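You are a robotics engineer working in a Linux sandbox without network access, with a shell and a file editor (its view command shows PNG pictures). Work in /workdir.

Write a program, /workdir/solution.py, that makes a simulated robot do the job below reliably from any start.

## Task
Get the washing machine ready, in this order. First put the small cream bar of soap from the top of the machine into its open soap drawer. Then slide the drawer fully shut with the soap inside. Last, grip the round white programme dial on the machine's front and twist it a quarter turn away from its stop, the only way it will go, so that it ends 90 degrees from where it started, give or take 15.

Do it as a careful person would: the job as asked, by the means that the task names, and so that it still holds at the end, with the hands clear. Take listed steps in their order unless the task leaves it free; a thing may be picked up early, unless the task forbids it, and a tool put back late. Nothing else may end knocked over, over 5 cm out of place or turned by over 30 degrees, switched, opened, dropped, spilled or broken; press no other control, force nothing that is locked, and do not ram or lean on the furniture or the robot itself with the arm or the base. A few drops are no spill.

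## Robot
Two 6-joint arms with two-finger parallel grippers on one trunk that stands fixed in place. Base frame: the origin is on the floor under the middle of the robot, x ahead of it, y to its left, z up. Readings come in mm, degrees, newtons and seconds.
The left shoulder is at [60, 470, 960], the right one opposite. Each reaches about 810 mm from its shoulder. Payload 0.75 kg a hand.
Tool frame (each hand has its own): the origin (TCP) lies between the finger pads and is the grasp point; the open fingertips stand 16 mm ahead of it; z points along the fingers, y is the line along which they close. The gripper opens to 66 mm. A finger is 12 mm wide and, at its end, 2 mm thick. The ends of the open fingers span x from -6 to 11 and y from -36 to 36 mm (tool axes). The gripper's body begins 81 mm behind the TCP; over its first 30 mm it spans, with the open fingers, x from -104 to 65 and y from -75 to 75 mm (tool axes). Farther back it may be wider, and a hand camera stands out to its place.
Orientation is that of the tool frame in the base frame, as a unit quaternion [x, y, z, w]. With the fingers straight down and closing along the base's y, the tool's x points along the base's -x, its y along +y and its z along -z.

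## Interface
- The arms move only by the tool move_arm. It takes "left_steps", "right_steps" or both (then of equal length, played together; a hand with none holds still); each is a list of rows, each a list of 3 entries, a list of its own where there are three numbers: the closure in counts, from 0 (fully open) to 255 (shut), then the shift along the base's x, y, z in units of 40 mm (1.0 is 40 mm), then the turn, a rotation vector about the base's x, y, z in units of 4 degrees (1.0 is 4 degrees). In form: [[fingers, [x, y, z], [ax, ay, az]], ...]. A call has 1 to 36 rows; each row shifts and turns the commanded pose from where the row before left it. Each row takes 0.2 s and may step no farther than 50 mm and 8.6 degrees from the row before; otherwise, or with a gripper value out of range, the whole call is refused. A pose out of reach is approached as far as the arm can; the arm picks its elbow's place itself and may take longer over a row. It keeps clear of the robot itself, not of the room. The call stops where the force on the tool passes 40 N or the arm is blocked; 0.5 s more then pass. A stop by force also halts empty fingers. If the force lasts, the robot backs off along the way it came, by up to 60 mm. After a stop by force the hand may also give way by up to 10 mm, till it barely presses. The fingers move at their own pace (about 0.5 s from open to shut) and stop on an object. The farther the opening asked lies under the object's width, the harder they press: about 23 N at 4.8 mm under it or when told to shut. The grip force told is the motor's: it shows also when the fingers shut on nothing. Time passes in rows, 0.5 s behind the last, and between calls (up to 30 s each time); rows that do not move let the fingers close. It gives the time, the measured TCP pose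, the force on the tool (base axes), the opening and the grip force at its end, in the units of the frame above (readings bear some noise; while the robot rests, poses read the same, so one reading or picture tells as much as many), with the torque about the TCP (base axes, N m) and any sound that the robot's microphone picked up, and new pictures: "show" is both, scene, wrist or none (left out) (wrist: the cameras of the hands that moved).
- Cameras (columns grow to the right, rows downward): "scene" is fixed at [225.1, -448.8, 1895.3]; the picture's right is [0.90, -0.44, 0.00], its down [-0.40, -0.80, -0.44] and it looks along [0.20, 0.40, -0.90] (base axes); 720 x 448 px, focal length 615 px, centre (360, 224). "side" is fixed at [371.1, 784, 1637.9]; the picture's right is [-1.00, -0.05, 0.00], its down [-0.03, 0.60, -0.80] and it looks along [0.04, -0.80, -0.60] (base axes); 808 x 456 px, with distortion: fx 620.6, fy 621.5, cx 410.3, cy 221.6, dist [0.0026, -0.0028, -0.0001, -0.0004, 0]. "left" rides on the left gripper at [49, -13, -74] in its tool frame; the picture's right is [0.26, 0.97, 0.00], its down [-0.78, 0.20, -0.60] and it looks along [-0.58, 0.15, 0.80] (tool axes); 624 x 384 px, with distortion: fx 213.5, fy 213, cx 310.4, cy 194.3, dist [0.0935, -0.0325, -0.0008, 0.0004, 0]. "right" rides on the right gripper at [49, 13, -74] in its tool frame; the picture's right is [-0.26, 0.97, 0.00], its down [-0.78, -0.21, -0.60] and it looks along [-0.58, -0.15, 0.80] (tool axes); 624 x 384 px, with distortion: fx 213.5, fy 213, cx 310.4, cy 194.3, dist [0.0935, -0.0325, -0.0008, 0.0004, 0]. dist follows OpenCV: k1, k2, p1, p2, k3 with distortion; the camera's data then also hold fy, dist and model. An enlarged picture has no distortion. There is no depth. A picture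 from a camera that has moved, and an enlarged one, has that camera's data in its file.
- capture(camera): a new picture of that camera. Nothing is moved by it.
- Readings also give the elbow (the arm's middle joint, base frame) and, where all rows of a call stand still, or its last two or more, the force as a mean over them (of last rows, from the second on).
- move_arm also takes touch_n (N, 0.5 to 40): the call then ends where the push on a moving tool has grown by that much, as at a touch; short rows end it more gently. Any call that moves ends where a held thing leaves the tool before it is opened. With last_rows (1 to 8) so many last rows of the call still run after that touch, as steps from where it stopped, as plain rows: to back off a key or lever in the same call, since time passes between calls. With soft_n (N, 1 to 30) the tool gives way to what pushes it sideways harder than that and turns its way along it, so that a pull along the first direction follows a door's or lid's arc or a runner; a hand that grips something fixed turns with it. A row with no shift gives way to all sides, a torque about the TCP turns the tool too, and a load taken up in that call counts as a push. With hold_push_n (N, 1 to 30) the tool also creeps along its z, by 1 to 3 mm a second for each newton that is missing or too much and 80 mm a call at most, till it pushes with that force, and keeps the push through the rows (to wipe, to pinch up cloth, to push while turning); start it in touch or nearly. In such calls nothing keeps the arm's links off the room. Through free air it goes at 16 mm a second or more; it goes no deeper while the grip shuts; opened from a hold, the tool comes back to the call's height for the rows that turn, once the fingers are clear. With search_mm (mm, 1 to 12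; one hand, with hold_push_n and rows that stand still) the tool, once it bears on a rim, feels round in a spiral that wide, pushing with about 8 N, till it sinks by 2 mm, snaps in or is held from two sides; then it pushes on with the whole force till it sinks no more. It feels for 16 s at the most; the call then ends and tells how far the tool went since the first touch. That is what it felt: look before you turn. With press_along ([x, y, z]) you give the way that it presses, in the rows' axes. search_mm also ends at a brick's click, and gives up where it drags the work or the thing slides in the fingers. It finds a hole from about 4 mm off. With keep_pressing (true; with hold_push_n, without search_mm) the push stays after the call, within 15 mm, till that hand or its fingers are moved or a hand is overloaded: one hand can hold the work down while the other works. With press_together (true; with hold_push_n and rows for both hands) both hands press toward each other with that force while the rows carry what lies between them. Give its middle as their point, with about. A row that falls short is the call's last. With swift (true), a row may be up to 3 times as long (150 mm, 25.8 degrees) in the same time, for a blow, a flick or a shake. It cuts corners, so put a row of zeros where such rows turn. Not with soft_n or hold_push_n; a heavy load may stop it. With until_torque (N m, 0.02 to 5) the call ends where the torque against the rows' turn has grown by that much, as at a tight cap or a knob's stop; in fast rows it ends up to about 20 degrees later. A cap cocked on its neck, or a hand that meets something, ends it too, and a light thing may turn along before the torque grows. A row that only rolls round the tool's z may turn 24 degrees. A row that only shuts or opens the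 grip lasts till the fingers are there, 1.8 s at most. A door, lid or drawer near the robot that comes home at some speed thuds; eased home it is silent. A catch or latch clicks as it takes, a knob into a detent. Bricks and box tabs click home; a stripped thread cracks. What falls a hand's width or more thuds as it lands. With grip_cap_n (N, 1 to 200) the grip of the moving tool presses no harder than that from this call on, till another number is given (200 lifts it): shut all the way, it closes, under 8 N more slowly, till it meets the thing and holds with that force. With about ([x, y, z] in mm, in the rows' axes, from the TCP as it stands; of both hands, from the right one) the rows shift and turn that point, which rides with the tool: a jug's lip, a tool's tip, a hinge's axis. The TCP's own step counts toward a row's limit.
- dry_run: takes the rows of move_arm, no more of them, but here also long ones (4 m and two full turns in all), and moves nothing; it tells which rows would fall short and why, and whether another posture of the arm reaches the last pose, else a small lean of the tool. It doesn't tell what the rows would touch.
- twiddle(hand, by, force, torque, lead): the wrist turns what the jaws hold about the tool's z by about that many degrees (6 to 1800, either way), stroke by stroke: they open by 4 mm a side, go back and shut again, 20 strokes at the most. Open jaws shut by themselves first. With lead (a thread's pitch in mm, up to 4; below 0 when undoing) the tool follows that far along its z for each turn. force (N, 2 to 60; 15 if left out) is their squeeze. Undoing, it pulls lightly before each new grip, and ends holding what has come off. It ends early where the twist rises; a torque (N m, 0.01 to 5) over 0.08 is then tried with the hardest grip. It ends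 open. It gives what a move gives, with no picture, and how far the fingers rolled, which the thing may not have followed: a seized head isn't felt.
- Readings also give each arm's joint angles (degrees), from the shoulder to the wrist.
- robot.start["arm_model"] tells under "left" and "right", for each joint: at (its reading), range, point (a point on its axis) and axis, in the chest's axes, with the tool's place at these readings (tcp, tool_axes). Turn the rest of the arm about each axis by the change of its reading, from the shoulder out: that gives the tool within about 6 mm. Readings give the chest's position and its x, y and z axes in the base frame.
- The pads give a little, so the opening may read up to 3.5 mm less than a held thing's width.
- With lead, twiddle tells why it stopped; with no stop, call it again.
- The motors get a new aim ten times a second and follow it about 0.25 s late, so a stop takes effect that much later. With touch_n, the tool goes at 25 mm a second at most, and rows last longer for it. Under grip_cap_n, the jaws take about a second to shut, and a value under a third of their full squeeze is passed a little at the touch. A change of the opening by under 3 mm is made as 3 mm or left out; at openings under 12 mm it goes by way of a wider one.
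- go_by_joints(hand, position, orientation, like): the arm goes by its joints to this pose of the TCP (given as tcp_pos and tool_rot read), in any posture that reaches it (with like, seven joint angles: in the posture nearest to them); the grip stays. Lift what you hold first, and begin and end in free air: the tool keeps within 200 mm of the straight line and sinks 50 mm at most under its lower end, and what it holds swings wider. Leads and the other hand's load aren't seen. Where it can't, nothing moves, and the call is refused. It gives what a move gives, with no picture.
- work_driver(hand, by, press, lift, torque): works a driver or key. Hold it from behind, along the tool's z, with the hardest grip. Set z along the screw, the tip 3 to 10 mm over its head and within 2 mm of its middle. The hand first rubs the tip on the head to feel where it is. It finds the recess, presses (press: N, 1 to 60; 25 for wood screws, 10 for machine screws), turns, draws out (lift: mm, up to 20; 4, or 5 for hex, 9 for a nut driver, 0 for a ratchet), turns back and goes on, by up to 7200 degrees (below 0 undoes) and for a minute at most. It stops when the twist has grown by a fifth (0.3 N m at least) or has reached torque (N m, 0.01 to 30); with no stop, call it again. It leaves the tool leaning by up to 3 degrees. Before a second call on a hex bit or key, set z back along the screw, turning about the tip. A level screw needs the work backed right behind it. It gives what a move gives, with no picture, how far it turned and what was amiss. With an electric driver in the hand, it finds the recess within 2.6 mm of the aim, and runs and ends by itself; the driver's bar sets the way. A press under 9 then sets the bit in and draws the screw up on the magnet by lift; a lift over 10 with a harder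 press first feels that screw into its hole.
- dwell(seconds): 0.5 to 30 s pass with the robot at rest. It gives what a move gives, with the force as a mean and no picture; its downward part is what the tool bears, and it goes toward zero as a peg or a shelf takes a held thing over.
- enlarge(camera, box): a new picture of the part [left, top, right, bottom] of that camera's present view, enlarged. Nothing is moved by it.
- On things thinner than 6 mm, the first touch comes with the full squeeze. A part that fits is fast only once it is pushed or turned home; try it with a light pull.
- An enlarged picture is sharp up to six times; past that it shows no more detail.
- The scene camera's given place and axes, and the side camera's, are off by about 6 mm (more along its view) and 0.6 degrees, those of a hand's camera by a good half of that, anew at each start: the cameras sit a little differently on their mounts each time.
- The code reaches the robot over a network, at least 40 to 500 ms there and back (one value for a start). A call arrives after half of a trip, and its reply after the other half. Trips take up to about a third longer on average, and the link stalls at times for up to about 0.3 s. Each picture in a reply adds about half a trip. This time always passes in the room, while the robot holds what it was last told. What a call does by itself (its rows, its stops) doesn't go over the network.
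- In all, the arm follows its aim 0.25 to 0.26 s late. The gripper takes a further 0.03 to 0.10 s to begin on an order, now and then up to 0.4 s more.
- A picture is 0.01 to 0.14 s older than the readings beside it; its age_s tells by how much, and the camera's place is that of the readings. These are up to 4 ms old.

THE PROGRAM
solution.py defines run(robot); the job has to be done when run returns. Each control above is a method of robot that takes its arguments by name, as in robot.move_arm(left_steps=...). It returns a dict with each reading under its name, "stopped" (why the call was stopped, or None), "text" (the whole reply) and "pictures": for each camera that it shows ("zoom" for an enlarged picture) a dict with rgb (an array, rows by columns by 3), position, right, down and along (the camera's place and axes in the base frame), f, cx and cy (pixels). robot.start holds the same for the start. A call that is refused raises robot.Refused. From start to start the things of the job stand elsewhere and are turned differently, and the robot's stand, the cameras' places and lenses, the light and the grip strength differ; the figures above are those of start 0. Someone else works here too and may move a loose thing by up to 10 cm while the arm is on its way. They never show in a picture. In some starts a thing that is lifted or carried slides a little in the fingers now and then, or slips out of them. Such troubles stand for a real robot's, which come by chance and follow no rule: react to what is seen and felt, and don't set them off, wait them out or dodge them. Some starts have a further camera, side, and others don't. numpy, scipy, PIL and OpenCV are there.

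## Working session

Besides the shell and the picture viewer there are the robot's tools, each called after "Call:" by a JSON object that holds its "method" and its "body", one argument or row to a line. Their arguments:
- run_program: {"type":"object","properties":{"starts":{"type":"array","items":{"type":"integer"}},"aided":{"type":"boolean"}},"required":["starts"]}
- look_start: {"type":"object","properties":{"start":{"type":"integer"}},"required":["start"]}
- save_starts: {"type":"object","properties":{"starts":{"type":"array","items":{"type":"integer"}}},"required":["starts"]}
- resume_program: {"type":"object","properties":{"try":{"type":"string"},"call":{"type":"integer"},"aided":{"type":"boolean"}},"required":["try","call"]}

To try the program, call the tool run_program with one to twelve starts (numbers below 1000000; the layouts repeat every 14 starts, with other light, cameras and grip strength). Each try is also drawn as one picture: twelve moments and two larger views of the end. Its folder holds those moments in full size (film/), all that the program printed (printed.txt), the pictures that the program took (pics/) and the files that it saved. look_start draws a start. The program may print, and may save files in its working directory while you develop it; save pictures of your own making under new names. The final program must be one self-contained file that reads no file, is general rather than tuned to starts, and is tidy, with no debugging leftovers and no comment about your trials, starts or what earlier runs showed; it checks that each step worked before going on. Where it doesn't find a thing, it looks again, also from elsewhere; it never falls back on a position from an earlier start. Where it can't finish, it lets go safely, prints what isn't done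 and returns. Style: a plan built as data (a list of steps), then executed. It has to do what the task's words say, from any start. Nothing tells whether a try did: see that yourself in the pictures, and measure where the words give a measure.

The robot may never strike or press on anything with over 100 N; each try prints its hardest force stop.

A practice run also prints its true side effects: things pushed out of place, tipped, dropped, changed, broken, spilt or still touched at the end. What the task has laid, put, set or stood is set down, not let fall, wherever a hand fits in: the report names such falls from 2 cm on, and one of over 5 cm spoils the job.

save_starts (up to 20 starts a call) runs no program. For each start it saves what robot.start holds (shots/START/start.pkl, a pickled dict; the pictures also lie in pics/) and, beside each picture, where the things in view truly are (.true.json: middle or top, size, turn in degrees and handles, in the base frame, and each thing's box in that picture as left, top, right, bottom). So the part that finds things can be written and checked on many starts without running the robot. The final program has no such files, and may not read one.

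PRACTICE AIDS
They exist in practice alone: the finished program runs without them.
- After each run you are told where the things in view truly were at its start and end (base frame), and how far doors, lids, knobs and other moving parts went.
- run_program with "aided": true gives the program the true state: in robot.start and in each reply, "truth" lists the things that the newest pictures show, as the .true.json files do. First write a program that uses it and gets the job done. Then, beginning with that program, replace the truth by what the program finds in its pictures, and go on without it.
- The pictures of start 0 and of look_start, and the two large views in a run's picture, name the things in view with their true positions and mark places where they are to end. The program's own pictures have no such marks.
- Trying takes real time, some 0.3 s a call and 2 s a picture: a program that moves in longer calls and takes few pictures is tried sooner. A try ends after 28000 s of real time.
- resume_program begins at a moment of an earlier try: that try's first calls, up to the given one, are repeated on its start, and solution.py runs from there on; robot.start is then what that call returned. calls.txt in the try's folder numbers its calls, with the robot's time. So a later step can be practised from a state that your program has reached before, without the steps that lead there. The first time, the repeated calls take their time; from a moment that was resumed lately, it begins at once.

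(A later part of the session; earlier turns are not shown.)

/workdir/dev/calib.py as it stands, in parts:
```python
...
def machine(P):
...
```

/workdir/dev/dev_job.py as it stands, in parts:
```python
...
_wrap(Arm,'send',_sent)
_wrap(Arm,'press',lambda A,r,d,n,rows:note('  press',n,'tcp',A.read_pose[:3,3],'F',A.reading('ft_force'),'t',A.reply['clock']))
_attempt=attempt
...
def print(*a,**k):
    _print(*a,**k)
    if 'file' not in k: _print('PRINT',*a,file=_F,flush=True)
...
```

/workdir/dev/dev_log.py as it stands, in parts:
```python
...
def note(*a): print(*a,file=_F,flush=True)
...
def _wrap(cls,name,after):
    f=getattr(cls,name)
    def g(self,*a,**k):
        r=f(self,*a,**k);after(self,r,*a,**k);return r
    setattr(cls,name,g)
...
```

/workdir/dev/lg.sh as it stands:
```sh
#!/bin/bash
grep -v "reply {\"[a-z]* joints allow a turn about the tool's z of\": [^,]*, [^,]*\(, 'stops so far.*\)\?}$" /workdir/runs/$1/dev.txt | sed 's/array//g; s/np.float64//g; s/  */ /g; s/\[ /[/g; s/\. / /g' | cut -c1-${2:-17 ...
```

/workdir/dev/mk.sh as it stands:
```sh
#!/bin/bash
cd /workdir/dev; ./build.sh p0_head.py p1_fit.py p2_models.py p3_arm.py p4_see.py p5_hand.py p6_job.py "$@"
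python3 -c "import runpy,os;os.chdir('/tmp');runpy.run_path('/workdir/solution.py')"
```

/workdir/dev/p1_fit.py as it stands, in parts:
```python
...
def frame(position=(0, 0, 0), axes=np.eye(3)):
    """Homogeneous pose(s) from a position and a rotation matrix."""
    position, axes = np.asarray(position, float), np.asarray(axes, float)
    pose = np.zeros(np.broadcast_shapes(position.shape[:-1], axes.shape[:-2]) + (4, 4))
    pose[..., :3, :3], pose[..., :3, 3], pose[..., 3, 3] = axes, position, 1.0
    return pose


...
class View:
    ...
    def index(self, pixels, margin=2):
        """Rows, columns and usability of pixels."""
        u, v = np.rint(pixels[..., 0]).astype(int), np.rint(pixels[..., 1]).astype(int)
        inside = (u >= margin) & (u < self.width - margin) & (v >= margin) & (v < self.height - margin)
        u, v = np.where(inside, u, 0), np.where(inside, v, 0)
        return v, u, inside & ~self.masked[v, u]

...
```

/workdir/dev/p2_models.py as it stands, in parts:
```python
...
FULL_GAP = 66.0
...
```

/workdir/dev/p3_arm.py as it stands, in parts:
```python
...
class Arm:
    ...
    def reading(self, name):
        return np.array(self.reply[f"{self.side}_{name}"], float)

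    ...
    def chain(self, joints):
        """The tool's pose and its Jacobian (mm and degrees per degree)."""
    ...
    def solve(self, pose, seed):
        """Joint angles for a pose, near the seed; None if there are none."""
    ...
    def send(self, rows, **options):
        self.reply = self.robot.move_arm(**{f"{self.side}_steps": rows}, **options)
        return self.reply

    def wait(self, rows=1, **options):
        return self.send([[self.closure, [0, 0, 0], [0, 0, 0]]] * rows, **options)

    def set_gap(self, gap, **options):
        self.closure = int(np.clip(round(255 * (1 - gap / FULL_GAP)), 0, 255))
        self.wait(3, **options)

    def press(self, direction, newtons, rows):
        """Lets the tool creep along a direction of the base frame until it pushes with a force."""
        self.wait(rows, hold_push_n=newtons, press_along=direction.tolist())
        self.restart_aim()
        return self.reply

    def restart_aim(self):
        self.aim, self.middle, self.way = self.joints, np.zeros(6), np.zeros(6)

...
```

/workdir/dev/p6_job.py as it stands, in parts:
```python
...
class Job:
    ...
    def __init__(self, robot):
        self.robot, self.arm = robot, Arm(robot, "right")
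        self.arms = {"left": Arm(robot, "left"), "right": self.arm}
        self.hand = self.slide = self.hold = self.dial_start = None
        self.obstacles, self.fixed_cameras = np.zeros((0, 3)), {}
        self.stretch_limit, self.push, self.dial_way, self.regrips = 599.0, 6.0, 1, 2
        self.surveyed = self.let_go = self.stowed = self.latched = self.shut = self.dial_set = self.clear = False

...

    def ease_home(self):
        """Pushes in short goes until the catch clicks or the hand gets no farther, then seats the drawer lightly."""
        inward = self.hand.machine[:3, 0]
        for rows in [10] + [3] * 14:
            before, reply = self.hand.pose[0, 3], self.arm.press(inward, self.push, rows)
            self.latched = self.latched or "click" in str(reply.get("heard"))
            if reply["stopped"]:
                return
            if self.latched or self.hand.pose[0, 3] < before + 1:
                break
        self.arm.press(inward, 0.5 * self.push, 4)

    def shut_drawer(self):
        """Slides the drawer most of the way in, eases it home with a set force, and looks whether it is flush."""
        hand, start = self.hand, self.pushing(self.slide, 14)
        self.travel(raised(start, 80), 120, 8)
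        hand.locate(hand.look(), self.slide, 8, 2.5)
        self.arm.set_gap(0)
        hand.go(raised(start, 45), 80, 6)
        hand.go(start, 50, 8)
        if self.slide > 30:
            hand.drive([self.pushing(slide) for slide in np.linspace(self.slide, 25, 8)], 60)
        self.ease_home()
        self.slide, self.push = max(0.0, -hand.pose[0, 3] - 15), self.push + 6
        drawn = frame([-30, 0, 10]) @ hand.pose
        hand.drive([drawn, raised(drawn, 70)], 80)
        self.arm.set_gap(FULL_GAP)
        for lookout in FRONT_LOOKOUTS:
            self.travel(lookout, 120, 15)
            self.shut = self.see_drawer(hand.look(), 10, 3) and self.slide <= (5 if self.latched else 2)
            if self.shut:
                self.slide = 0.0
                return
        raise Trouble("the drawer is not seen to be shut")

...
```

Call:
{"method": "resume_program", "body": {
  "try": "030_start2018",
  "call": 45
}}

```text
start 2018: the program ran to its end; ended at 104 s after 0 calls; force stops 1, the hardest at 40 N; side effects: none; picture: runs/032_start2018/film.png
truly, at the start (base frame, mm): guest soap middle [661.0, -287.0, 860.0], turned 44.0 degrees; washing machine soap drawer middle [487.0, -35.0, 770.0], slid to 170.0 (shut 0.0, open 200.0); washing machine program dial middle [566.0, -215.0, 776.0], turned to 0.0 degrees (shut 0.0, open 315.0); washing powder cup middle [735.0, 5.0, 905.0], turned -90.0 degrees
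truly, at the end (base frame, mm): guest soap middle [668.0, 8.0, 751.0], turned 3.0 degrees; washing machine soap drawer middle [657.0, -35.0, 770.0], slid to -0.0 (shut 0.0, open 200.0); washing machine program dial middle [566.0, -215.0, 776.0], turned to 0.0 degrees (shut 0.0, open 315.0); washing powder cup middle [735.0, 5.0, 905.0], turned -90.0 degrees; washing machine power button middle [574.0, -370.0, 760.0], slid to -0.0 (shut 0.0, open 2.0); washing machine door middle [573.0, -222.0, 442.0], turned to 0.0 degrees (shut 0.0, open 130.0)
truly, parts that move: washing machine soap drawer slides from 0 (shut) to 200 (open) mm: 170 at the start, -0 to 170 on the way, -0 at the end; washing machine program dial turns from 0 (shut) to 315 (open) degrees: 0 at the start, 0 to 0 on the way, 0 at the end; washing machine power button slides from 0 (shut) to 2 (open) mm: -0 at the start, -0 to -0 on the way, -0 at the end; washing machine door turns from 0 (shut) to 130 (open) degrees: 0 at the start, 0 to 0 on the way, 0 at the end
{'stopped': 'stopped in row 3 (right hand): the force on the tool passed its limit at 40 N (the readings are from after the stop); the commanded pose is now the measured one', 'clock': 104.2, 'right_tcp_pos': [546.8, -66.2, 798.3], 'right_ft_force': [-1.1, 0.4, -0.7], 'right_finger_gap': 0.0, 'heard': 'click', 'stops so far': '1, the hardest at 40 N'}
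```

```bash
cd /workdir; python3 - <<'EOF'
import glob,cv2,numpy as np
ims=[]
for n in (9,18,37,40,42,48,51,54,60):
    im=cv2.imread(f'runs/030_start2015/pics/{n:03d}_right.png');cv2.putText(im,f'2015 {n}',(3,13),0,.45,(255,0,0),1);ims.append(im)
cv2.imwrite('/tmp/m.png',cv2.resize(np.vstack([np.hstack(ims[k:k+3]) for k in (0,3,6)]),None,fx=.7,fy=.7,interpolation=cv2.INTER_AREA))
EOF
```

```text
(no output)
```

View /tmp/m.png

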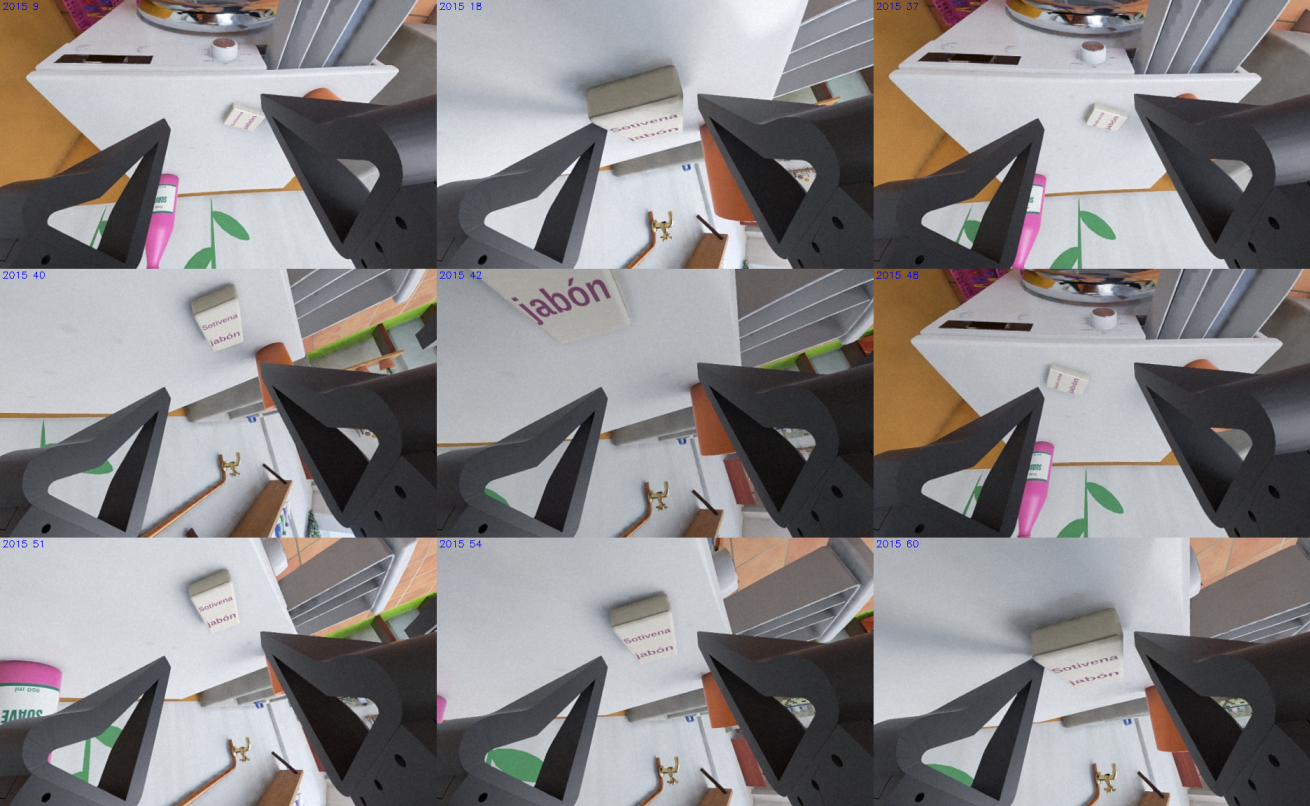

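```bash
cd /workdir; cat > solution.py <<'EOF'
import numpy as np
def run(robot):
    r = robot.start
    print("start", r["right_tcp_pos"], r["right_ft_force"])
    after = 0
    for k in range(30):
        r = robot.move_arm(right_steps=[[255, [1.5 / 40, 0, 0], [0, 0, 0]]])
        print(k, r["clock"], r["right_tcp_pos"], r["right_ft_force"], round(np.linalg.norm(r["right_ft_force"]), 1), r.get("heard"), r["stopped"])
        after += bool(after or r.get("heard"))
        if after > 4 or r["stopped"]:
            break
EOF
```

```text
(no output)
```

Call:
{"method": "resume_program", "body": {
  "try": "030_start2018",
  "call": 43
}}

```text
start 2018: the program ran to its end; ended at 116 s after 16 calls; force stops 0; side effects: washer drawer is still touched; picture: runs/033_start2018/film.png
truly, at the start (base frame, mm): guest soap middle [661.0, -287.0, 860.0], turned 44.0 degrees; washing machine soap drawer middle [487.0, -35.0, 770.0], slid to 170.0 (shut 0.0, open 200.0); washing machine program dial middle [566.0, -215.0, 776.0], turned to 0.0 degrees (shut 0.0, open 315.0); washing powder cup middle [735.0, 5.0, 905.0], turned -90.0 degrees
truly, at the end (base frame, mm): guest soap middle [668.0, 8.0, 751.0], turned 3.0 degrees; washing machine soap drawer middle [657.0, -35.0, 770.0], slid to -0.0 (shut 0.0, open 200.0); washing machine program dial middle [566.0, -215.0, 776.0], turned to 0.0 degrees (shut 0.0, open 315.0); washing powder cup middle [735.0, 5.0, 905.0], turned -90.0 degrees; washing machine power button middle [574.0, -370.0, 760.0], slid to -0.0 (shut 0.0, open 2.0); washing machine door middle [573.0, -222.0, 442.0], turned to 0.0 degrees (shut 0.0, open 130.0)
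truly, parts that move: washing machine soap drawer slides from 0 (shut) to 200 (open) mm: 170 at the start, -0 to 170 on the way, -0 at the end; washing machine program dial turns from 0 (shut) to 315 (open) degrees: 0 at the start, 0 to 0 on the way, 0 at the end; washing machine power button slides from 0 (shut) to 2 (open) mm: -0 at the start, -0 to -0 on the way, -0 at the end; washing machine door turns from 0 (shut) to 130 (open) degrees: 0 at the start, 0 to 0 on the way, 0 at the end
start [528.2, -68.2, 798.7] [-8.3, -6.4, 6.4]
0 100.8 [529.5, -68.1, 798.7] [-10.6, -11.0, 7.8] 17.2 None None
1 101.8 [531.4, -68.1, 798.7] [-12.1, -10.3, 5.9] 17.0 None None
2 102.8 [532.3, -68.1, 798.6] [-12.0, -10.9, 6.3] 17.4 None None
3 103.8 [533.7, -68.1, 798.9] [-12.5, -10.3, 5.5] 17.1 None None
4 104.8 [535.3, -68.1, 799.2] [-12.0, -10.0, 5.4] 16.5 None None
5 105.9 [537.1, -68.0, 798.9] [-12.8, -10.0, 5.9] 17.3 None None
6 107.0 [538.8, -68.2, 799.1] [-12.9, -11.2, 5.8] 18.0 None None
7 107.9 [540.8, -68.0, 798.9] [-13.3, -10.0, 6.3] 17.8 None None
8 108.9 [541.5, -68.1, 799.1] [-12.8, -11.0, 5.7] 17.8 None None
9 109.9 [543.0, -68.0, 799.2] [-12.0, -10.5, 5.3] 16.8 None None
10 110.9 [546.2, -68.3, 799.8] [-12.0, -9.3, 5.7] 16.2 None None
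11 111.9 [547.5, -69.2, 800.3] [-11.8, -9.7, 7.1] 16.8 click None
12 112.8 [547.9, -69.1, 800.1] [-17.7, -14.4, 9.9] 24.9 None None
13 113.8 [548.2, -68.2, 799.5] [-25.1, -18.1, 12.0] 33.2 None None
14 114.8 [548.4, -67.4, 798.9] [-29.2, -20.5, 13.2] 38.0 None None
15 115.8 [548.4, -67.0, 798.5] [-30.1, -19.8, 14.5] 38.8 None None
```

Call:
{"method": "resume_program", "body": {
  "try": "030_start2014",
  "call": 51
}}

```text
start 2014: the program ran to its end; ended at 122 s after 22 calls; force stops 1, the hardest at 40 N; side effects: none; picture: runs/034_start2014/film.png
truly, at the start (base frame, mm): guest soap middle [619.0, -231.0, 860.0], turned 90.0 degrees; washing machine soap drawer middle [437.0, -34.0, 770.0], slid to 170.0 (shut 0.0, open 200.0); washing machine program dial middle [516.0, -215.0, 776.0], turned to 0.0 degrees (shut 0.0, open 315.0); washing machine power button middle [524.0, -370.0, 760.0], slid to -0.0 (shut 0.0, open 2.0); washing powder cup middle [685.0, -7.0, 905.0], turned -90.0 degrees; washing machine start button middle [524.0, -475.0, 760.0], slid to -0.0 (shut 0.0, open 2.0)
truly, at the end (base frame, mm): guest soap middle [616.0, 9.0, 751.0], turned 8.0 degrees; washing machine soap drawer middle [607.0, -34.0, 770.0], slid to -0.0 (shut 0.0, open 200.0); washing machine program dial middle [516.0, -215.0, 776.0], turned to 0.0 degrees (shut 0.0, open 315.0); washing powder cup middle [685.0, -7.0, 905.0], turned -90.0 degrees; washing machine power button middle [524.0, -370.0, 760.0], slid to -0.0 (shut 0.0, open 2.0); washing machine door middle [523.0, -222.0, 442.0], turned to 0.0 degrees (shut 0.0, open 130.0)
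truly, parts that move: washing machine soap drawer slides from 0 (shut) to 200 (open) mm: 170 at the start, -0 to 170 on the way, -0 at the end; washing machine program dial turns from 0 (shut) to 315 (open) degrees: 0 at the start, 0 to 0 on the way, 0 at the end; washing machine power button slides from 0 (shut) to 2 (open) mm: -0 at the start, -0 to -0 on the way, -0 at the end; washing machine start button slides from 0 (shut) to 2 (open) mm: -0 at the start, -0 to -0 on the way, -0 at the end; washing machine door turns from 0 (shut) to 130 (open) degrees: 0 at the start, 0 to 0 on the way, 0 at the end
start [483.6, -76.4, 795.6] [-11.3, -11.7, 6.4]
0 105.2 [484.9, -76.5, 795.9] [-11.7, -10.9, 6.2] 17.2 None None
1 106.0 [487.6, -77.9, 796.4] [-11.0, -10.1, 5.1] 15.8 None None
2 106.8 [488.1, -78.0, 796.6] [-11.5, -10.1, 6.8] 16.7 None None
3 107.6 [490.7, -78.2, 796.4] [-12.2, -12.0, 6.4] 18.3 None None
4 108.4 [492.6, -78.2, 796.5] [-12.3, -13.7, 5.7] 19.3 None None
5 109.2 [493.1, -78.1, 796.5] [-12.0, -9.4, 6.9] 16.7 None None
6 110.0 [493.5, -78.1, 796.5] [-12.5, -11.6, 7.0] 18.4 None None
7 110.8 [495.9, -78.2, 796.5] [-12.3, -12.3, 5.4] 18.2 None None
8 111.6 [497.6, -78.2, 796.5] [-12.6, -13.0, 5.9] 19.0 None None
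9 112.4 [498.8, -78.1, 796.6] [-13.5, -13.1, 6.4] 19.9 None None
10 113.2 [500.4, -78.0, 796.5] [-12.3, -12.4, 6.1] 18.5 None None
11 114.0 [500.7, -78.0, 796.5] [-11.0, -10.8, 5.9] 16.5 None None
12 114.8 [503.0, -78.1, 796.5] [-12.1, -10.6, 6.9] 17.5 None None
13 115.6 [503.9, -78.2, 796.5] [-12.8, -10.7, 6.3] 17.8 None None
14 116.4 [504.8, -78.6, 796.6] [-13.4, -11.2, 7.7] 19.1 None None
15 117.2 [507.6, -78.2, 796.5] [-12.7, -12.5, 6.9] 19.1 None None
16 118.0 [510.4, -78.7, 796.9] [-12.1, -11.9, 6.5] 18.2 None None
17 118.8 [512.6, -78.8, 797.0] [-11.5, -12.1, 6.0] 17.7 click None
18 119.6 [513.0, -78.8, 797.0] [-11.8, -12.8, 7.6] 19.0 None None
19 120.3 [513.2, -78.7, 797.0] [-18.6, -16.7, 9.6] 26.8 None None
20 121.2 [513.4, -78.5, 796.8] [-25.5, -21.3, 12.9] 35.6 None None
21 122.3 [512.5, -76.1, 796.7] [-0.2, 1.1, 0.6] 1.3 None stopped in row 1 (right hand): the force on the tool passed its limit at 40 N (the readings are from after the stop); the commanded pose is now the measured one
```

```bash
cd /workdir/dev; python3 - <<'EOF'
def edit(name,*pairs):
    s=open(name).read()
    for a,b in pairs:
        assert s.count(a)==1,(name,a,s.count(a))
        s=s.replace(a,b)
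    open(name,'w').write(s)
edit('p3_arm.py',
('''    def press(self, direction, newtons, rows):
        """Lets the tool creep along a direction of the base frame until it pushes with a force."""
        self.wait(rows, hold_push_n=newtons, press_along=direction.tolist())
        self.restart_aim()
        return self.reply
''','''    def inch(self, shift):
        """Moves the aim by one short shift in the base frame."""
        self.send([[self.closure, (shift / 40).tolist(), [0, 0, 0]]])
        if self.reply["stopped"]:
            self.restart_aim()
        else:
            self.aim = self.solve(frame(shift) @ self.chain(self.aim)[0], self.aim)
        return self.reply
'''),
('''    def wait(self, rows=1, **options):
        return self.send([[self.closure, [0, 0, 0], [0, 0, 0]]] * rows, **options)

    def set_gap(self, gap, **options):
        self.closure = int(np.clip(round(255 * (1 - gap / FULL_GAP)), 0, 255))
        self.wait(3, **options)
''','''    def wait(self, rows=1):
        self.send([[self.closure, [0, 0, 0], [0, 0, 0]]] * rows)

    def set_gap(self, gap):
        self.closure = int(np.clip(round(255 * (1 - gap / FULL_GAP)), 0, 255))
        self.wait(3)
'''))
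s=open('p6_job.py').read()
a=s.index('    def ease_home(self):');b=s.index('    def shut_drawer(self):')
s=s[:a]+'''    def ease_home(self):
        """Pushes the drawer on in short steps until the push grows; once its catch has clicked, a little is enough."""
        inward, pushes = self.hand.machine[:3, 0], []
        for _ in range(40):
            reply = self.arm.inch(1.5 * inward)
            self.latched = self.latched or "click" in str(reply.get("heard"))
            pushes.append(-self.arm.reading("ft_force") @ inward)
            if reply["stopped"] or pushes[-1] - np.median(pushes[-7:]) > (3 if self.latched else self.push):
                return

'''+s[b:]
open('p6_job.py','w').write(s)
edit('p6_job.py',("599.0, 6.0, 1, 2","599.0, 9.0, 1, 2"),
('"""Slides the drawer most of the way in, eases it home with a set force, and looks whether it is flush."""','"""Slides the drawer most of the way in, eases it home, and looks whether it is flush."""'))
edit('dev_job.py',("_wrap(Arm,'press',lambda A,r,d,n,rows:note('  press',n,'tcp'","_wrap(Arm,'inch',lambda A,r,d:note('  inch','tcp'"))
EOF
grep -n "set_gap(.*=\|wait(.*=\|= self.arm.wait\|\.press(" p*.py; ./mk.sh dev_log.py dev_job.py; awk 'length>120{print FILENAME": "FNR": "length}' p*.py
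```

```text
p3_arm.py:107:    def wait(self, rows=1):
```

Call:
{"method": "run_program", "body": {
  "starts": [2018,2014,1006,107,2013],
  "aided": true
}}

```text
start 2018: the program ran to its end; ended at 163 s after 73 calls; force stops 0; side effects: none; picture: runs/035_start2018/film.png
truly, at the start (base frame, mm): guest soap middle [661.0, -287.0, 860.0], turned 44.0 degrees; washing machine soap drawer middle [487.0, -35.0, 770.0], slid to 170.0 (shut 0.0, open 200.0); washing machine program dial middle [566.0, -215.0, 776.0], turned to 0.0 degrees (shut 0.0, open 315.0); washing powder cup middle [735.0, 5.0, 905.0], turned -90.0 degrees
truly, at the end (base frame, mm): guest soap middle [668.0, 9.0, 751.0], turned 2.0 degrees; washing machine soap drawer middle [657.0, -35.0, 770.0], slid to -0.0 (shut 0.0, open 200.0); washing machine program dial middle [566.0, -215.0, 776.0], turned to 90.7 degrees (shut 0.0, open 315.0); washing machine power button middle [574.0, -370.0, 760.0], slid to -0.0 (shut 0.0, open 2.0); washing machine start button middle [574.0, -475.0, 760.0], slid to -0.0 (shut 0.0, open 2.0); washing powder cup middle [735.0, 5.0, 905.0], turned -90.0 degrees
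truly, parts that move: washing machine soap drawer slides from 0 (shut) to 200 (open) mm: 170 at the start, -0 to 170 on the way, -0 at the end; washing machine program dial turns from 0 (shut) to 315 (open) degrees: 0 at the start, 0 to 90.7 on the way, 90.7 at the end; washing machine power button slides from 0 (shut) to 2 (open) mm: -0 at the start, -0 to -0 on the way, -0 at the end; washing machine start button slides from 0 (shut) to 2 (open) mm: -0 at the start, -0 to -0 on the way, -0 at the end; washing machine door turns from 0 (shut) to 130 (open) degrees: 0 at the start, 0 to 0 on the way, 0 at the end
The soap is in the drawer, the drawer is shut and the dial is turned.

start 2014: the program ran to its end; ended at 151 s after 79 calls; force stops 0; side effects: none; picture: runs/035_start2014/film.png
truly, at the start (base frame, mm): guest soap middle [619.0, -231.0, 860.0], turned 90.0 degrees; washing machine soap drawer middle [437.0, -34.0, 770.0], slid to 170.0 (shut 0.0, open 200.0); washing machine program dial middle [516.0, -215.0, 776.0], turned to 0.0 degrees (shut 0.0, open 315.0); washing machine power button middle [524.0, -370.0, 760.0], slid to -0.0 (shut 0.0, open 2.0); washing powder cup middle [685.0, -7.0, 905.0], turned -90.0 degrees; washing machine start button middle [524.0, -475.0, 760.0], slid to -0.0 (shut 0.0, open 2.0)
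truly, at the end (base frame, mm): guest soap middle [620.0, 10.0, 751.0], turned 2.0 degrees; washing machine soap drawer middle [607.0, -34.0, 770.0], slid to -0.0 (shut 0.0, open 200.0); washing machine program dial middle [516.0, -215.0, 776.0], turned to 90.7 degrees (shut 0.0, open 315.0); washing machine power button middle [524.0, -370.0, 760.0], slid to -0.0 (shut 0.0, open 2.0); washing machine start button middle [524.0, -475.0, 760.0], slid to -0.0 (shut 0.0, open 2.0); washing powder cup middle [685.0, -7.0, 905.0], turned -90.0 degrees
truly, parts that move: washing machine soap drawer slides from 0 (shut) to 200 (open) mm: 170 at the start, -0 to 170 on the way, -0 at the end; washing machine program dial turns from 0 (shut) to 315 (open) degrees: 0 at the start, 0 to 90.7 on the way, 90.7 at the end; washing machine power button slides from 0 (shut) to 2 (open) mm: -0 at the start, -0 to -0 on the way, -0 at the end; washing machine start button slides from 0 (shut) to 2 (open) mm: -0 at the start, -0 to -0 on the way, -0 at the end; washing machine door turns from 0 (shut) to 130 (open) degrees: 0 at the start, 0 to 0 on the way, 0 at the end
The soap is in the drawer, the drawer is shut and the dial is turned.

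start 1006: the program ran to its end; ended at 164 s after 79 calls; force stops 0; side effects: none; picture: runs/035_start1006/film.png
truly, at the start (base frame, mm): guest soap middle [619.0, -231.0, 860.0], turned 90.0 degrees; washing machine soap drawer middle [437.0, -34.0, 770.0], slid to 170.0 (shut 0.0, open 200.0); washing machine program dial middle [516.0, -215.0, 776.0], turned to 0.0 degrees (shut 0.0, open 315.0); washing machine power button middle [524.0, -370.0, 760.0], slid to -0.0 (shut 0.0, open 2.0); washing powder cup middle [685.0, -7.0, 905.0], turned -90.0 degrees; washing machine start button middle [524.0, -475.0, 760.0], slid to -0.0 (shut 0.0, open 2.0)
truly, at the end (base frame, mm): guest soap middle [617.0, 7.0, 751.0], turned -1.0 degrees; washing machine soap drawer middle [607.0, -34.0, 770.0], slid to -0.0 (shut 0.0, open 200.0); washing machine program dial middle [516.0, -215.0, 776.0], turned to 90.3 degrees (shut 0.0, open 315.0); washing machine power button middle [524.0, -370.0, 760.0], slid to -0.0 (shut 0.0, open 2.0); washing machine start button middle [524.0, -475.0, 760.0], slid to -0.0 (shut 0.0, open 2.0); washing powder cup middle [685.0, -7.0, 905.0], turned -90.0 degrees
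truly, parts that move: washing machine soap drawer slides from 0 (shut) to 200 (open) mm: 170 at the start, -0 to 171.1 on the way, -0 at the end; washing machine program dial turns from 0 (shut) to 315 (open) degrees: 0 at the start, 0 to 91.3 on the way, 90.3 at the end; washing machine power button slides from 0 (shut) to 2 (open) mm: -0 at the start, -0 to -0 on the way, -0 at the end; washing machine start button slides from 0 (shut) to 2 (open) mm: -0 at the start, -0 to -0 on the way, -0 at the end; washing machine door turns from 0 (shut) to 130 (open) degrees: 0 at the start, 0 to 0 on the way, 0 at the end
The soap is in the drawer, the drawer is shut and the dial is turned.

start 107: the program ran to its end; ended at 298 s after 146 calls; force stops 1, the hardest at 40 N; side effects: none; picture: runs/035_start107/film.png
truly, at the start (base frame, mm): guest soap middle [643.0, -168.0, 860.0], turned 143.0 degrees; washing machine soap drawer middle [437.0, 16.0, 770.0], slid to 170.0 (shut 0.0, open 200.0); washing machine program dial middle [516.0, -165.0, 776.0], turned to 0.0 degrees (shut 0.0, open 315.0); washing machine power button middle [524.0, -320.0, 760.0], slid to -0.0 (shut 0.0, open 2.0); washing machine start button middle [524.0, -425.0, 760.0], slid to -0.0 (shut 0.0, open 2.0); washing powder cup middle [685.0, -59.0, 905.0], turned -90.0 degrees
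truly, at the end (base frame, mm): guest soap middle [625.0, 60.0, 751.0], turned 2.0 degrees; washing machine soap drawer middle [607.0, 16.0, 770.0], slid to -0.0 (shut 0.0, open 200.0); washing machine program dial middle [516.0, -165.0, 776.0], turned to 90.4 degrees (shut 0.0, open 315.0); washing machine power button middle [524.0, -320.0, 760.0], slid to -0.0 (shut 0.0, open 2.0); washing powder cup middle [685.0, -59.0, 905.0], turned -90.0 degrees; washing machine start button middle [524.0, -425.0, 760.0], slid to -0.0 (shut 0.0, open 2.0)
truly, parts that move: washing machine soap drawer slides from 0 (shut) to 200 (open) mm: 170 at the start, -0 to 170 on the way, -0 at the end; washing machine program dial turns from 0 (shut) to 315 (open) degrees: 0 at the start, 0 to 90.4 on the way, 90.4 at the end; washing machine power button slides from 0 (shut) to 2 (open) mm: -0 at the start, -0 to -0 on the way, -0 at the end; washing machine start button slides from 0 (shut) to 2 (open) mm: -0 at the start, -0 to -0 on the way, -0 at the end; washing machine door turns from 0 (shut) to 130 (open) degrees: 0 at the start, 0 to 0 on the way, 0 at the end
put the soap into the drawer: the soap slid in the fingers, and is laid down for a new grip
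put the soap into the drawer: the soap slid in the fingers, and is laid down for a new grip
take the soap: the soap is no longer seen where it lay
take the soap: the soap is no longer seen where it lay
The soap is in the drawer, the drawer is shut and the dial is turned.

start 2013: the program ran to its end; ended at 171 s after 78 calls; force stops 0; side effects: none; picture: runs/035_start2013/film.png
truly, at the start (base frame, mm): guest soap middle [609.0, -338.0, 860.0], turned 165.0 degrees; washing machine soap drawer middle [387.0, -34.0, 770.0], slid to 170.0 (shut 0.0, open 200.0); washing machine program dial middle [466.0, -215.0, 776.0], turned to 0.0 degrees (shut 0.0, open 315.0); washing powder cup middle [635.0, -122.0, 905.0], turned -90.0 degrees
truly, at the end (base frame, mm): guest soap middle [580.0, -293.0, 860.0], turned 138.0 degrees; washing machine soap drawer middle [557.0, -34.0, 770.0], slid to -0.0 (shut 0.0, open 200.0); washing machine program dial middle [466.0, -215.0, 776.0], turned to 89.5 degrees (shut 0.0, open 315.0); washing machine power button middle [474.0, -370.0, 760.0], slid to -0.0 (shut 0.0, open 2.0); washing machine start button middle [474.0, -475.0, 760.0], slid to -0.0 (shut 0.0, open 2.0); washing powder cup middle [635.0, -122.0, 905.0], turned -90.0 degrees
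truly, parts that move: washing machine soap drawer slides from 0 (shut) to 200 (open) mm: 170 at the start, -0 to 170 on the way, -0 at the end; washing machine program dial turns from 0 (shut) to 315 (open) degrees: 0 at the start, 0 to 92.5 on the way, 89.5 at the end; washing machine power button slides from 0 (shut) to 2 (open) mm: -0 at the start, -0 to -0 on the way, -0 at the end; washing machine start button slides from 0 (shut) to 2 (open) mm: -0 at the start, -0 to -0 on the way, -0 at the end; washing machine door turns from 0 (shut) to 130 (open) degrees: 0 at the start, 0 to 0 on the way, 0 at the end
put the soap into the drawer: the soap slipped out of the fingers
The soap is in the drawer, the drawer is shut and the dial is turned.
```

```bash
cd /workdir/dev; ./lg.sh 035_start2013 190 | grep -v inch | sed -n '10,60p'; echo; ./lg.sh 035_start107 190 | grep -v "inch" | sed -n '8,130p' | sed 's/ q \[[^]]*\]//'
```

```text
 drive [-60 -30 1020.] err [-3.2 -0.1 5.3] 1.3 deg q [33 2 96 -1 68 16.] F [14 9 4.] st 452 t 19.7 
look 1 find_soap/take_soap hand [-63.2 -30.1 1025.3] gap 65.9 mount [0.8 -1 -3.4]
 locate True [4 0.5 0 -2.8 -1.4 -2.2] sup 0.87 n 261
 spot None lastfit 0.25 n 80 true (([133., -123., 860.]), 75.0, 0)
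 spot (([132.1, -124.1]), (74.9), ([0., 0., 0.])) lastfit 0.07 n 90 true (([133., -123., 860.]), 75.0, 0)
 touch take pitch 36 skew 0 d 564 rel 61 st 522 room 118
 drive [112.6 -196.3 972.4] err [-0.1 -2.4 -8.8] 1.4 deg q [-8 33 68 39 80 -90.] F [-22 4 -3.] st 533 t 30.9 
look 2 see_soap_again/close_in hand [112.6 -198.7 963.6] gap 65.9 mount [0.8 -1 -3.4]
 spot (([146.3, -122.5]), (74.9), ([-11.1, -0.2, 1.7])) lastfit 0.95 n 74 true (([133., -123., 860.]), 75.0, 0)
 touch take pitch 36 skew 0 d 578 rel 61 st 532 room 104
 drive [134.8 -165.2 910.3] err [-3.2 3.1 -0.7] 0.4 deg q [-3 37 69 41 71 -93.] F [5 -1 6.] st 533 t 34.9 
 drive [134.8 -165.2 910.3] err [-0.1 -1.4 -1.5] 0.2 deg q [-4 38 68 41 72 -93.] F [-22 2 -1.] st 533 t 36.4 
look 3 see_soap_again/close_in hand [134.7 -166.6 908.8] gap 65.9 mount [0.8 -1 -3.4]
 spot (([144.5, -123 ]), (74.3), ([2 , -0.1, 0.6])) lastfit 0.96 n 69 true (([133., -123., 860.]), 75.0, 0)
 drive [140.1 -138.4 871.5] err [2.3 1 0.8] 0.4 deg q [-1 42 69 43 66 -95.] F [3 -0 5.] st 527 t 40.9 
look 4 see_soap_again/close_in hand [142.4 -137.4 872.3] gap 65.9 mount [0.8 -1 -3.4]
 spot (([143.1, -123.9]), (74.4), ([0.4, 0 , 0.1])) lastfit 0.83 n 58 true (([133., -123., 860.]), 75.0, 0)
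 grip [-3.2 0 17.2] ang 53.7 gap 47.2 32.7
 drive [138.9 -148.3 903.1] err [1.6 0 4.3] 0.2 deg q [-2 39 68 42 70 -92.] F [-4 2 -9.] st 531 t 47.2 
== put the soap into the drawer
 reply {'stopped in row 10 (right hand)': 'the held thing left the tool; the commanded pose is now the measured one'}
 drive [60 -5 912.] err [37 -57.6 -11.5] 17.5 deg q [16 26 87 19 44 -38.] F [-3 0 -2.] st 440 t 50.5 stopped in row 10 (right hand): the held thing left the tool; the commanded pose is now t
 drive [60 -5 912.] err [0.1 0.5 -0.3] 0.6 deg q [27 19 98 3 29 -2.] F [16 8 -3.] st 440 t 53.0 
PRINT put the soap into the drawer: the soap slipped out of the fingers
== FAILED put the soap into the drawer
== back off
 drive [39.9 -12.1 981 ] err [-0.7 -0.5 0.8] 0.5 deg q [28 11 96 1 39 2.] F [-2 -1 -10.] st 446 t 57.6 
== take the soap
 drive [-84.7 215 900 ] err [0.3 -0.5 -8.4] 3.2 deg q [50 30 83 22 40 122.] F [-8 -9 1.] st 482 t 64.5 
look 5 soap_in_drawer/take_soap hand [-84.4 214.5 891.6] gap 65.5 mount [0.8 -1 -3.4]
 locate True [0.2 3.7 -3.3 -1.7 -0.5 -0.7] sup 0.81 n 168
 find_slide 169.0
 drawer True 169.0 true 170.0 (([104., -78., 860.]), 48.0, 0)
 cream 0
 drive [-83.7 165 900 ] err [1.8 -1.5 7.1] 0.8 deg q [45 22 95 27 36 114.] F [13 13 -2.] st 451 t 68.4 
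look 6 soap_in_drawer/take_soap hand [-81.9 163.5 907.1] gap 65.5 mount [0.8 -1 -3.4]
 locate True [-0.4 3.9 -4.2 -1.7 -0.1 -0.3] sup 0.86 n 175
 find_slide 170.0
 drawer True 170.0 true 170.0 (([104., -78., 860.]), 48.0, 0)
 cream 524
== shut the drawer
 drive [-199 140 886.] err [-8.5 4.1 -0.1] 3.6 deg q [62 20 96 -1 58 50.] F [6 11 -4.] st 453 t 75.0 
 drive [-199 140 886.] err [-2.7 -3.3 -5.6] 1.0 deg q [62 21 95 -4 60 54.] F [-7 -15 -2.] st 453 t 76.5 
look 7 shut_drawer/attempt hand [-201.7 136.7 880.4] gap 65.5 mount [0.8 -1 -3.4]
 locate True [4.5 4.6 0.8 -1.9 -2.8 -1.2] sup 0.76 n 290
 drive [-199 140 851.] err [-2.7 -3.9 -2.5] 0.4 deg q [62 24 98 -1 54 52.] F [1 5 5.] st 444 t 81.8 
 drive [-199 140 806.] err [-0.3 -0.6 0.2] 0.3 deg q [61 29 99 -0 48 51.] F [1 4 4.] st 437 t 83.9 
 drive [-40 140 806.] err [-1.9 -6.4 -7.5] 2.6 deg q [59 39 105 -100 39 137.] F [-9 -12 7.] st 414 t 89.9 
 reply {'heard': 'click'}
 drive [-37.6 134.9 879.7] err [0.3 2.4 0.1] 0.7 deg q [59 29 105 -89 38 120.] F [6 13 -8.] st 414 t 118.7 
 drive [-70 60 930.] err [2.5 -3 4.6] 1.7 deg q [43 10 106 -5 40 17.] F [12 12 0.] st 412 t 126.1 

 obstacles [[162.0, 111.0, 39.0], [374.0, -199.0, 52.0]]
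== take the soap
 drive [-60 -30 1020.] err [0.6 -1.3 5.7] 0.9 deg F [16 12 3.] st 508 t 19.9 
look 1 find_soap/take_soap hand [-59.4 -31.3 1025.7] gap 65.9 mount [0.5 2.7 -2.8]
 locate True [-8.9 0.4 1.2 5.1 -0.3 -1.5] sup 0.67 n 249
 spot None lastfit 0.00 n 74 true (([117., -3., 860.]), 53.0, 0)
 spot (([115.8, -2.9]), (52.8), ([0., 0., 0.])) lastfit 0.35 n 90 true (([117., -3., 860.]), 53.0, 0)
 touch take pitch 39 skew 0 d 654 rel 26 st 551 room 18
 drive [68.1 -65.8 969.2] err [0.7 -1.5 -2.9] 0.8 deg F [-15 -4 -1.] st 523 t 29.3 
look 2 see_soap_again/close_in hand [68.7 -67.3 966.3] gap 65.9 mount [0.5 2.6 -2.9]
 spot (([107., 6.]), (54.0), ([3.5, 0.5, -0.7])) lastfit 0.70 n 74 true (([117., -3., 860.]), 53.0, 0)
 touch take pitch 39 skew 0 d 650 rel 26 st 550 room 12
 drive [79.9 -31.4 908.8] err [-2.2 0 -2.8] 0.2 deg F [-18 -7 1.] st 531 t 33.0 
look 3 see_soap_again/close_in hand [77.7 -31.4 906 ] gap 65.9 mount [0.5 2.6 -2.8]
 spot (([105.3, 5.1]), (54.3), ([0.2, -0 , 0.2])) lastfit 0.68 n 66 true (([117., -3., 860.]), 53.0, 0)
 drive [96 -7.9 871.5] err [0.3 -0.1 0.6] 0.1 deg F [-21 -8 1.] st 548 t 37.0 
look 4 see_soap_again/close_in hand [96.3 -8 872.1] gap 65.9 mount [0.5 2.6 -2.8]
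 spot (([107.1, 4.5]), (55.1), ([2.2, -0.1, 0 ])) lastfit 0.58 n 60 true (([117., -3., 860.]), 53.0, 0)
 grip [-2.8 -0 21.1] ang 51.1 gap 47.0 29.0
 drive [89.8 -17.5 905.2] err [-1.1 -0.4 -5.3] 1.0 deg F [18 7 -5.] st 544 t 42.4 
== put the soap into the drawer
 drive [60 -5 912.] err [-0.6 2.7 2.5] 0.9 deg F [20 12 -3.] st 529 t 45.4 
 drive [60 10 945.] err [1 -0.2 -0.9] 1.0 deg F [-24 -11 -4.] st 563 t 51.5 
look 5 see_hold/g hand [61 9.8 944.1] gap 47.0 mount [0.5 2.6 -2.8]
 hold [-13.7 -0.1 24.2] sup 0.64 ang 40.9 soap est [61.9 11.2 916.8] true (([73., 15., 925.]), 58.0, 67)
 drive [72.8 -11.3 895.5] err [-5.5 0.8 -6 ] 1.8 deg F [17 12 -8.] st 497 t 58.9 
 drive [72.8 -11.3 895.5] err [0.9 0.1 6.3] 0.7 deg F [-13 -11 1.] st 497 t 60.2 
 drive [72.8 -11.3 895.5] err [-1.1 -0.4 -2.1] 0.3 deg F [2 2 5.] st 497 t 61.5 
look 6 see_hold/g hand [71.7 -11.6 893.4] gap 47.0 mount [0.5 2.6 -2.8]
 hold [-14 -0.2 22.6] sup 0.61 ang 45.3 soap est [97.7 -10.5 888.5] true (([91., -16., 872.]), 2.0, 9)
 locate False [-8.9 0.4 7.1 5.5 -0.9 -1.5] sup 0.94 n 11
 drive [74.1 -11.2 866.2] err [4.7 0.6 17.6] 2.0 deg F [-10 -7 10.] st 506 t 66.2 
 drive [49.1 -12.7 939 ] err [0.6 -0.4 1.3] 0.3 deg F [-0 -2 -8.] st 494 t 70.2 
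PRINT put the soap into the drawer: the soap slid in the fingers, and is laid down for a new grip
== FAILED put the soap into the drawer
== back off
== take the soap
 drive [-60 -30 1020.] err [3.7 -1.2 2.8] 0.9 deg F [-1 -1 -9.] st 524 t 73.8 
look 7 find_soap/take_soap hand [-56.3 -31.2 1022.8] gap 65.9 mount [0.5 2.6 -2.8]
 locate True [-9 0.6 0.5 5 -0.5 -1.5] sup 0.67 n 251
 spot (([101.4, -13.9]), (3.0), ([0.2, 0 , -0.1])) lastfit 0.00 n 74 true (([98., -14., 860.]), 3.0, 0)
 touch take pitch 36 skew 0 d 636 rel -24 st 536 room 52
 drive [26.8 -17.8 972.4] err [-2.5 1.8 -3.2] 0.8 deg F [4 2 7.] st 512 t 78.8 
look 8 see_soap_again/close_in hand [24.2 -15.9 969.2] gap 65.9 mount [0.5 2.6 -2.8]
 spot (([98.3, -11.2]), (2.6), ([-2.7, 0.4, -0.6])) lastfit 0.97 n 74 true (([98., -14., 860.]), 3.0, 0)
 touch take pitch 36 skew 0 d 635 rel -24 st 538 room 50
 drive [54.2 -13.2 910.3] err [-0.9 -1.9 -1.6] 0.4 deg F [-16 -10 1.] st 522 t 82.1 
look 9 see_soap_again/close_in hand [53.2 -15.1 908.7] gap 65.9 mount [0.5 2.6 -2.8]
 spot (([95.8, -10.9]), (2.9), ([0.7, -0 , 0.3])) lastfit 0.87 n 69 true (([98., -14., 860.]), 3.0, 0)
 drive [79.8 -11.7 871.5] err [-0.6 -0.9 -1.5] 0.3 deg F [-17 -11 1.] st 535 t 85.6 
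look 10 see_soap_again/close_in hand [79.2 -12.6 870 ] gap 65.9 mount [0.5 2.6 -2.8]
 spot (([95.3, -10.9]), (2.9), ([1.2, 0 , 0 ])) lastfit 0.44 n 59 true (([98., -14., 860.]), 3.0, 0)
 grip [-4.7 0 18.1] ang 53.9 gap 47.0 28.9
 drive [69.1 -12.8 903 ] err [-0.2 -0.2 -2.2] 0.3 deg F [20 13 -4.] st 530 t 91.1 
== put the soap into the drawer
 drive [60 -5 912.] err [1.1 0.8 0.1] 0.4 deg F [1 0 -7.] st 531 t 93.4 
 drive [60 10 945.] err [0 -0.5 1.7] 1.0 deg F [-25 -12 -5.] st 564 t 99.5 
look 11 see_hold/g hand [60 9.5 946.7] gap 47.0 mount [0.5 2.6 -2.8]
 hold [-18.4 0.1 33.6] sup 0.73 ang 39.4 soap est [61.2 10.9 908.5] true (([70., 11., 936.]), 59.0, 64)
 drive [62.4 -11.7 897.2] err [-5.6 2.8 -6.2] 1.8 deg F [14 12 -7.] st 487 t 106.9 
 drive [62.4 -11.7 897.2] err [0.2 -1 2.8] 0.3 deg F [-12 -10 1.] st 487 t 108.2 
look 12 see_hold/g hand [62.6 -12.7 899.9] gap 47.0 mount [0.5 2.6 -2.8]
 hold [-20.5 0.2 29.7] sup 0.68 ang 47.8 soap est [98.7 -10.7 897.3] true (([82., -17., 890.]), 3.0, 14)
 locate False [-9 0.6 -0.3 5.5 -0.8 -1.5] sup 0.84 n 14
 drive [64.9 -11.6 868.3] err [1.9 -1.1 6.8] 0.7 deg F [-15 -12 6.] st 506 t 113.0 
 drive [39.6 -13.8 935.2] err [-0.4 -1 0.2] 0.3 deg F [-2 -1 -8.] st 497 t 117.0 
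PRINT put the soap into the drawer: the soap slid in the fingers, and is laid down for a new grip
== FAILED put the soap into the drawer
== back off
 drive [12.5 -15.3 1001 ] err [1.5 -0 1.5] 0.1 deg F [-0 -2 -10.] st 497 t 120.8 
== take the soap
 drive [-60 -30 1020.] err [2.5 -2.7 2.2] 0.8 deg F [-1 -0 -8.] st 527 t 122.9 
look 13 find_soap/take_soap hand [-57.5 -32.7 1022.2] gap 65.9 mount [0.5 2.6 -2.8]
 locate True [-4.5 1.3 1.6 4.8 0.7 -1.5] sup 0.74 n 252
 spot (([88 , -15.5]), (2.4), ([0 , -0 , -0.1])) lastfit 0.00 n 76 true (([86., -16., 860.]), 2.0, 0)
 touch take pitch 36 skew 0 d 623 rel -25 st 517 room 57
 drive [13.3 -18.6 972.4] err [-1.7 1.6 0.8] 0.7 deg F [3 2 6.] st 494 t 128.0 
look 14 see_soap_again/close_in hand [11.6 -17 973.2] gap 65.9 mount [0.5 2.6 -2.8]
 spot None lastfit 0.26 n 76 true (([86., -16., 860.]), 2.0, 0)
PRINT take the soap: the soap is no longer seen where it lay
== FAILED take the soap
== back off
== take the soap
 drive [-60 -30 1020.] err [1.9 -1.3 0.9] 0.5 deg F [-2 -0 -8.] st 518 t 132.4 
look 15 find_soap/take_soap hand [-58.1 -31.3 1020.9] gap 65.9 mount [0.5 2.6 -2.8]
 locate True [-9.1 0.5 0.5 5.1 -0.4 -1.5] sup 0.68 n 255
 spot None lastfit 0.32 n 87 true (([86., -16., 860.]), 2.0, 0)
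 spot (([85.6, -15.3]), (3.1), ([0., 0., 0.])) lastfit 0.87 n 90 true (([86., -16., 860.]), 2.0, 0)
 touch take pitch 36 skew 0 d 621 rel -24 st 522 room 58
 drive [11 -19.3 972.4] err [-1.6 -0.1 -2.2] 0.6 deg F [3 3 7.] st 499 t 140.1 
look 16 see_soap_again/close_in hand [9.3 -19.3 970.2] gap 65.9 mount [0.5 2.6 -2.8]
 spot (([86.6, -13 ]), (2.3), ([-2.8, 0.5, -0.5])) lastfit 0.97 n 73 true (([86., -16., 860.]), 2.0, 0)
 touch take pitch 36 skew 0 d 623 rel -25 st 528 room 55
 drive [42.4 -14.8 910.3] err [-0.9 -0.4 -2.9] 0.2 deg F [-14 -10 1.] st 512 t 143.5 
look 17 see_soap_again/close_in hand [41.6 -15.2 907.4] gap 65.9 mount [0.5 2.6 -2.8]
 spot (([70.7, 0.3]), (-87.8), ([0.9, -0.1, -0.1])) lastfit 0.44 n 72 true (([86., -16., 860.]), 2.0, 0)
 drive [71.3 -15.7 871.5] err [1.4 -1.8 2.6] 0.6 deg F [-30 -10 1.] st 593 t 150.1 
 drive [71.3 -15.7 871.5] err [0.7 -0.2 2 ] 0.4 deg F [32 9 2.] st 593 t 151.4 
look 18 see_soap_again/close_in hand [72 -15.8 873.5] gap 65.9 mount [0.5 2.6 -2.8]
 spot None lastfit 0.34 n 56 true (([94., 8., 860.]), 25.0, 0)
PRINT take the soap: the soap is no longer seen where it lay
== FAILED take the soap
== back off
 drive [72.5 -39.2 940.8] err [1.3 2.4 -13.6] 1.2 deg F [16 6 2.] st 600 t 156.3 
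== take the soap
 drive [-60 -30 1020.] err [-11.9 -2.4 2 ] 1.9 deg F [17 12 6.] st 529 t 160.5 
look 19 find_soap/take_soap hand [-71.9 -32.4 1022 ] gap 65.9 mount [0.5 2.6 -2.8]
 locate True [-9.3 1 0.7 5 -0.4 -1.5] sup 0.72 n 274
 spot (([97.5, 10 ]), (24.7), ([0.7, 0.1, -0.2])) lastfit 0.96 n 78 true (([93., 9., 860.]), 25.0, 0)
 touch take pitch 36 skew 0 d 644 rel -4 st 531 room 20
 drive [29.5 -21.2 972.4] err [0.1 -2.6 1.1] 0.4 deg F [3 3 6.] st 500 t 165.8 
look 20 see_soap_again/close_in hand [29.6 -23.8 973.5] gap 65.9 mount [0.5 2.6 -2.8]
 spot (([90.3, 13.6]), (25.3), ([2.6, 0.4, -0.4])) lastfit 0.63 n 74 true (([93., 9., 860.]), 25.0, 0)
 touch take pitch 36 skew 0 d 639 rel -4 st 529 room 19
 drive [50.4 -5.3 910.3] err [1.3 1.7 3.5] 0.9 deg F [-17 -10 -1.] st 508 t 169.2 
 drive [50.4 -5.3 910.3] err [-3.1 -1.8 -4.6] 0.8 deg F [2 2 4.] st 508 t 170.5 
 drive [50.4 -5.3 910.3] err [1.4 -0.5 0.2] 0.6 deg F [-12 -8 -1.] st 508 t 171.8 
look 21 see_soap_again/close_in hand [51.8 -5.8 910.5] gap 65.9 mount [0.5 2.6 -2.8]
 spot (([87.5, 14.1]), (25.9), ([-0 , -0.1, 0.2])) lastfit 0.73 n 69 true (([93., 9., 860.]), 25.0, 0)
 drive [73.1 7.2 871.5] err [0.6 -1.6 0.4] 0.7 deg F [-18 -11 1.] st 526 t 175.2 
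look 22 see_soap_again/close_in hand [73.7 5.5 871.9] gap 65.9 mount [0.5 2.6 -2.8]
 spot (([87.3, 13.6]), (25.2), ([0.8, 0 , 0.1])) lastfit 0.75 n 60 true (([93., 9., 860.]), 25.0, 0)
 grip [-3.5 0 19.3] ang 53.6 gap 47.0 29.0
```

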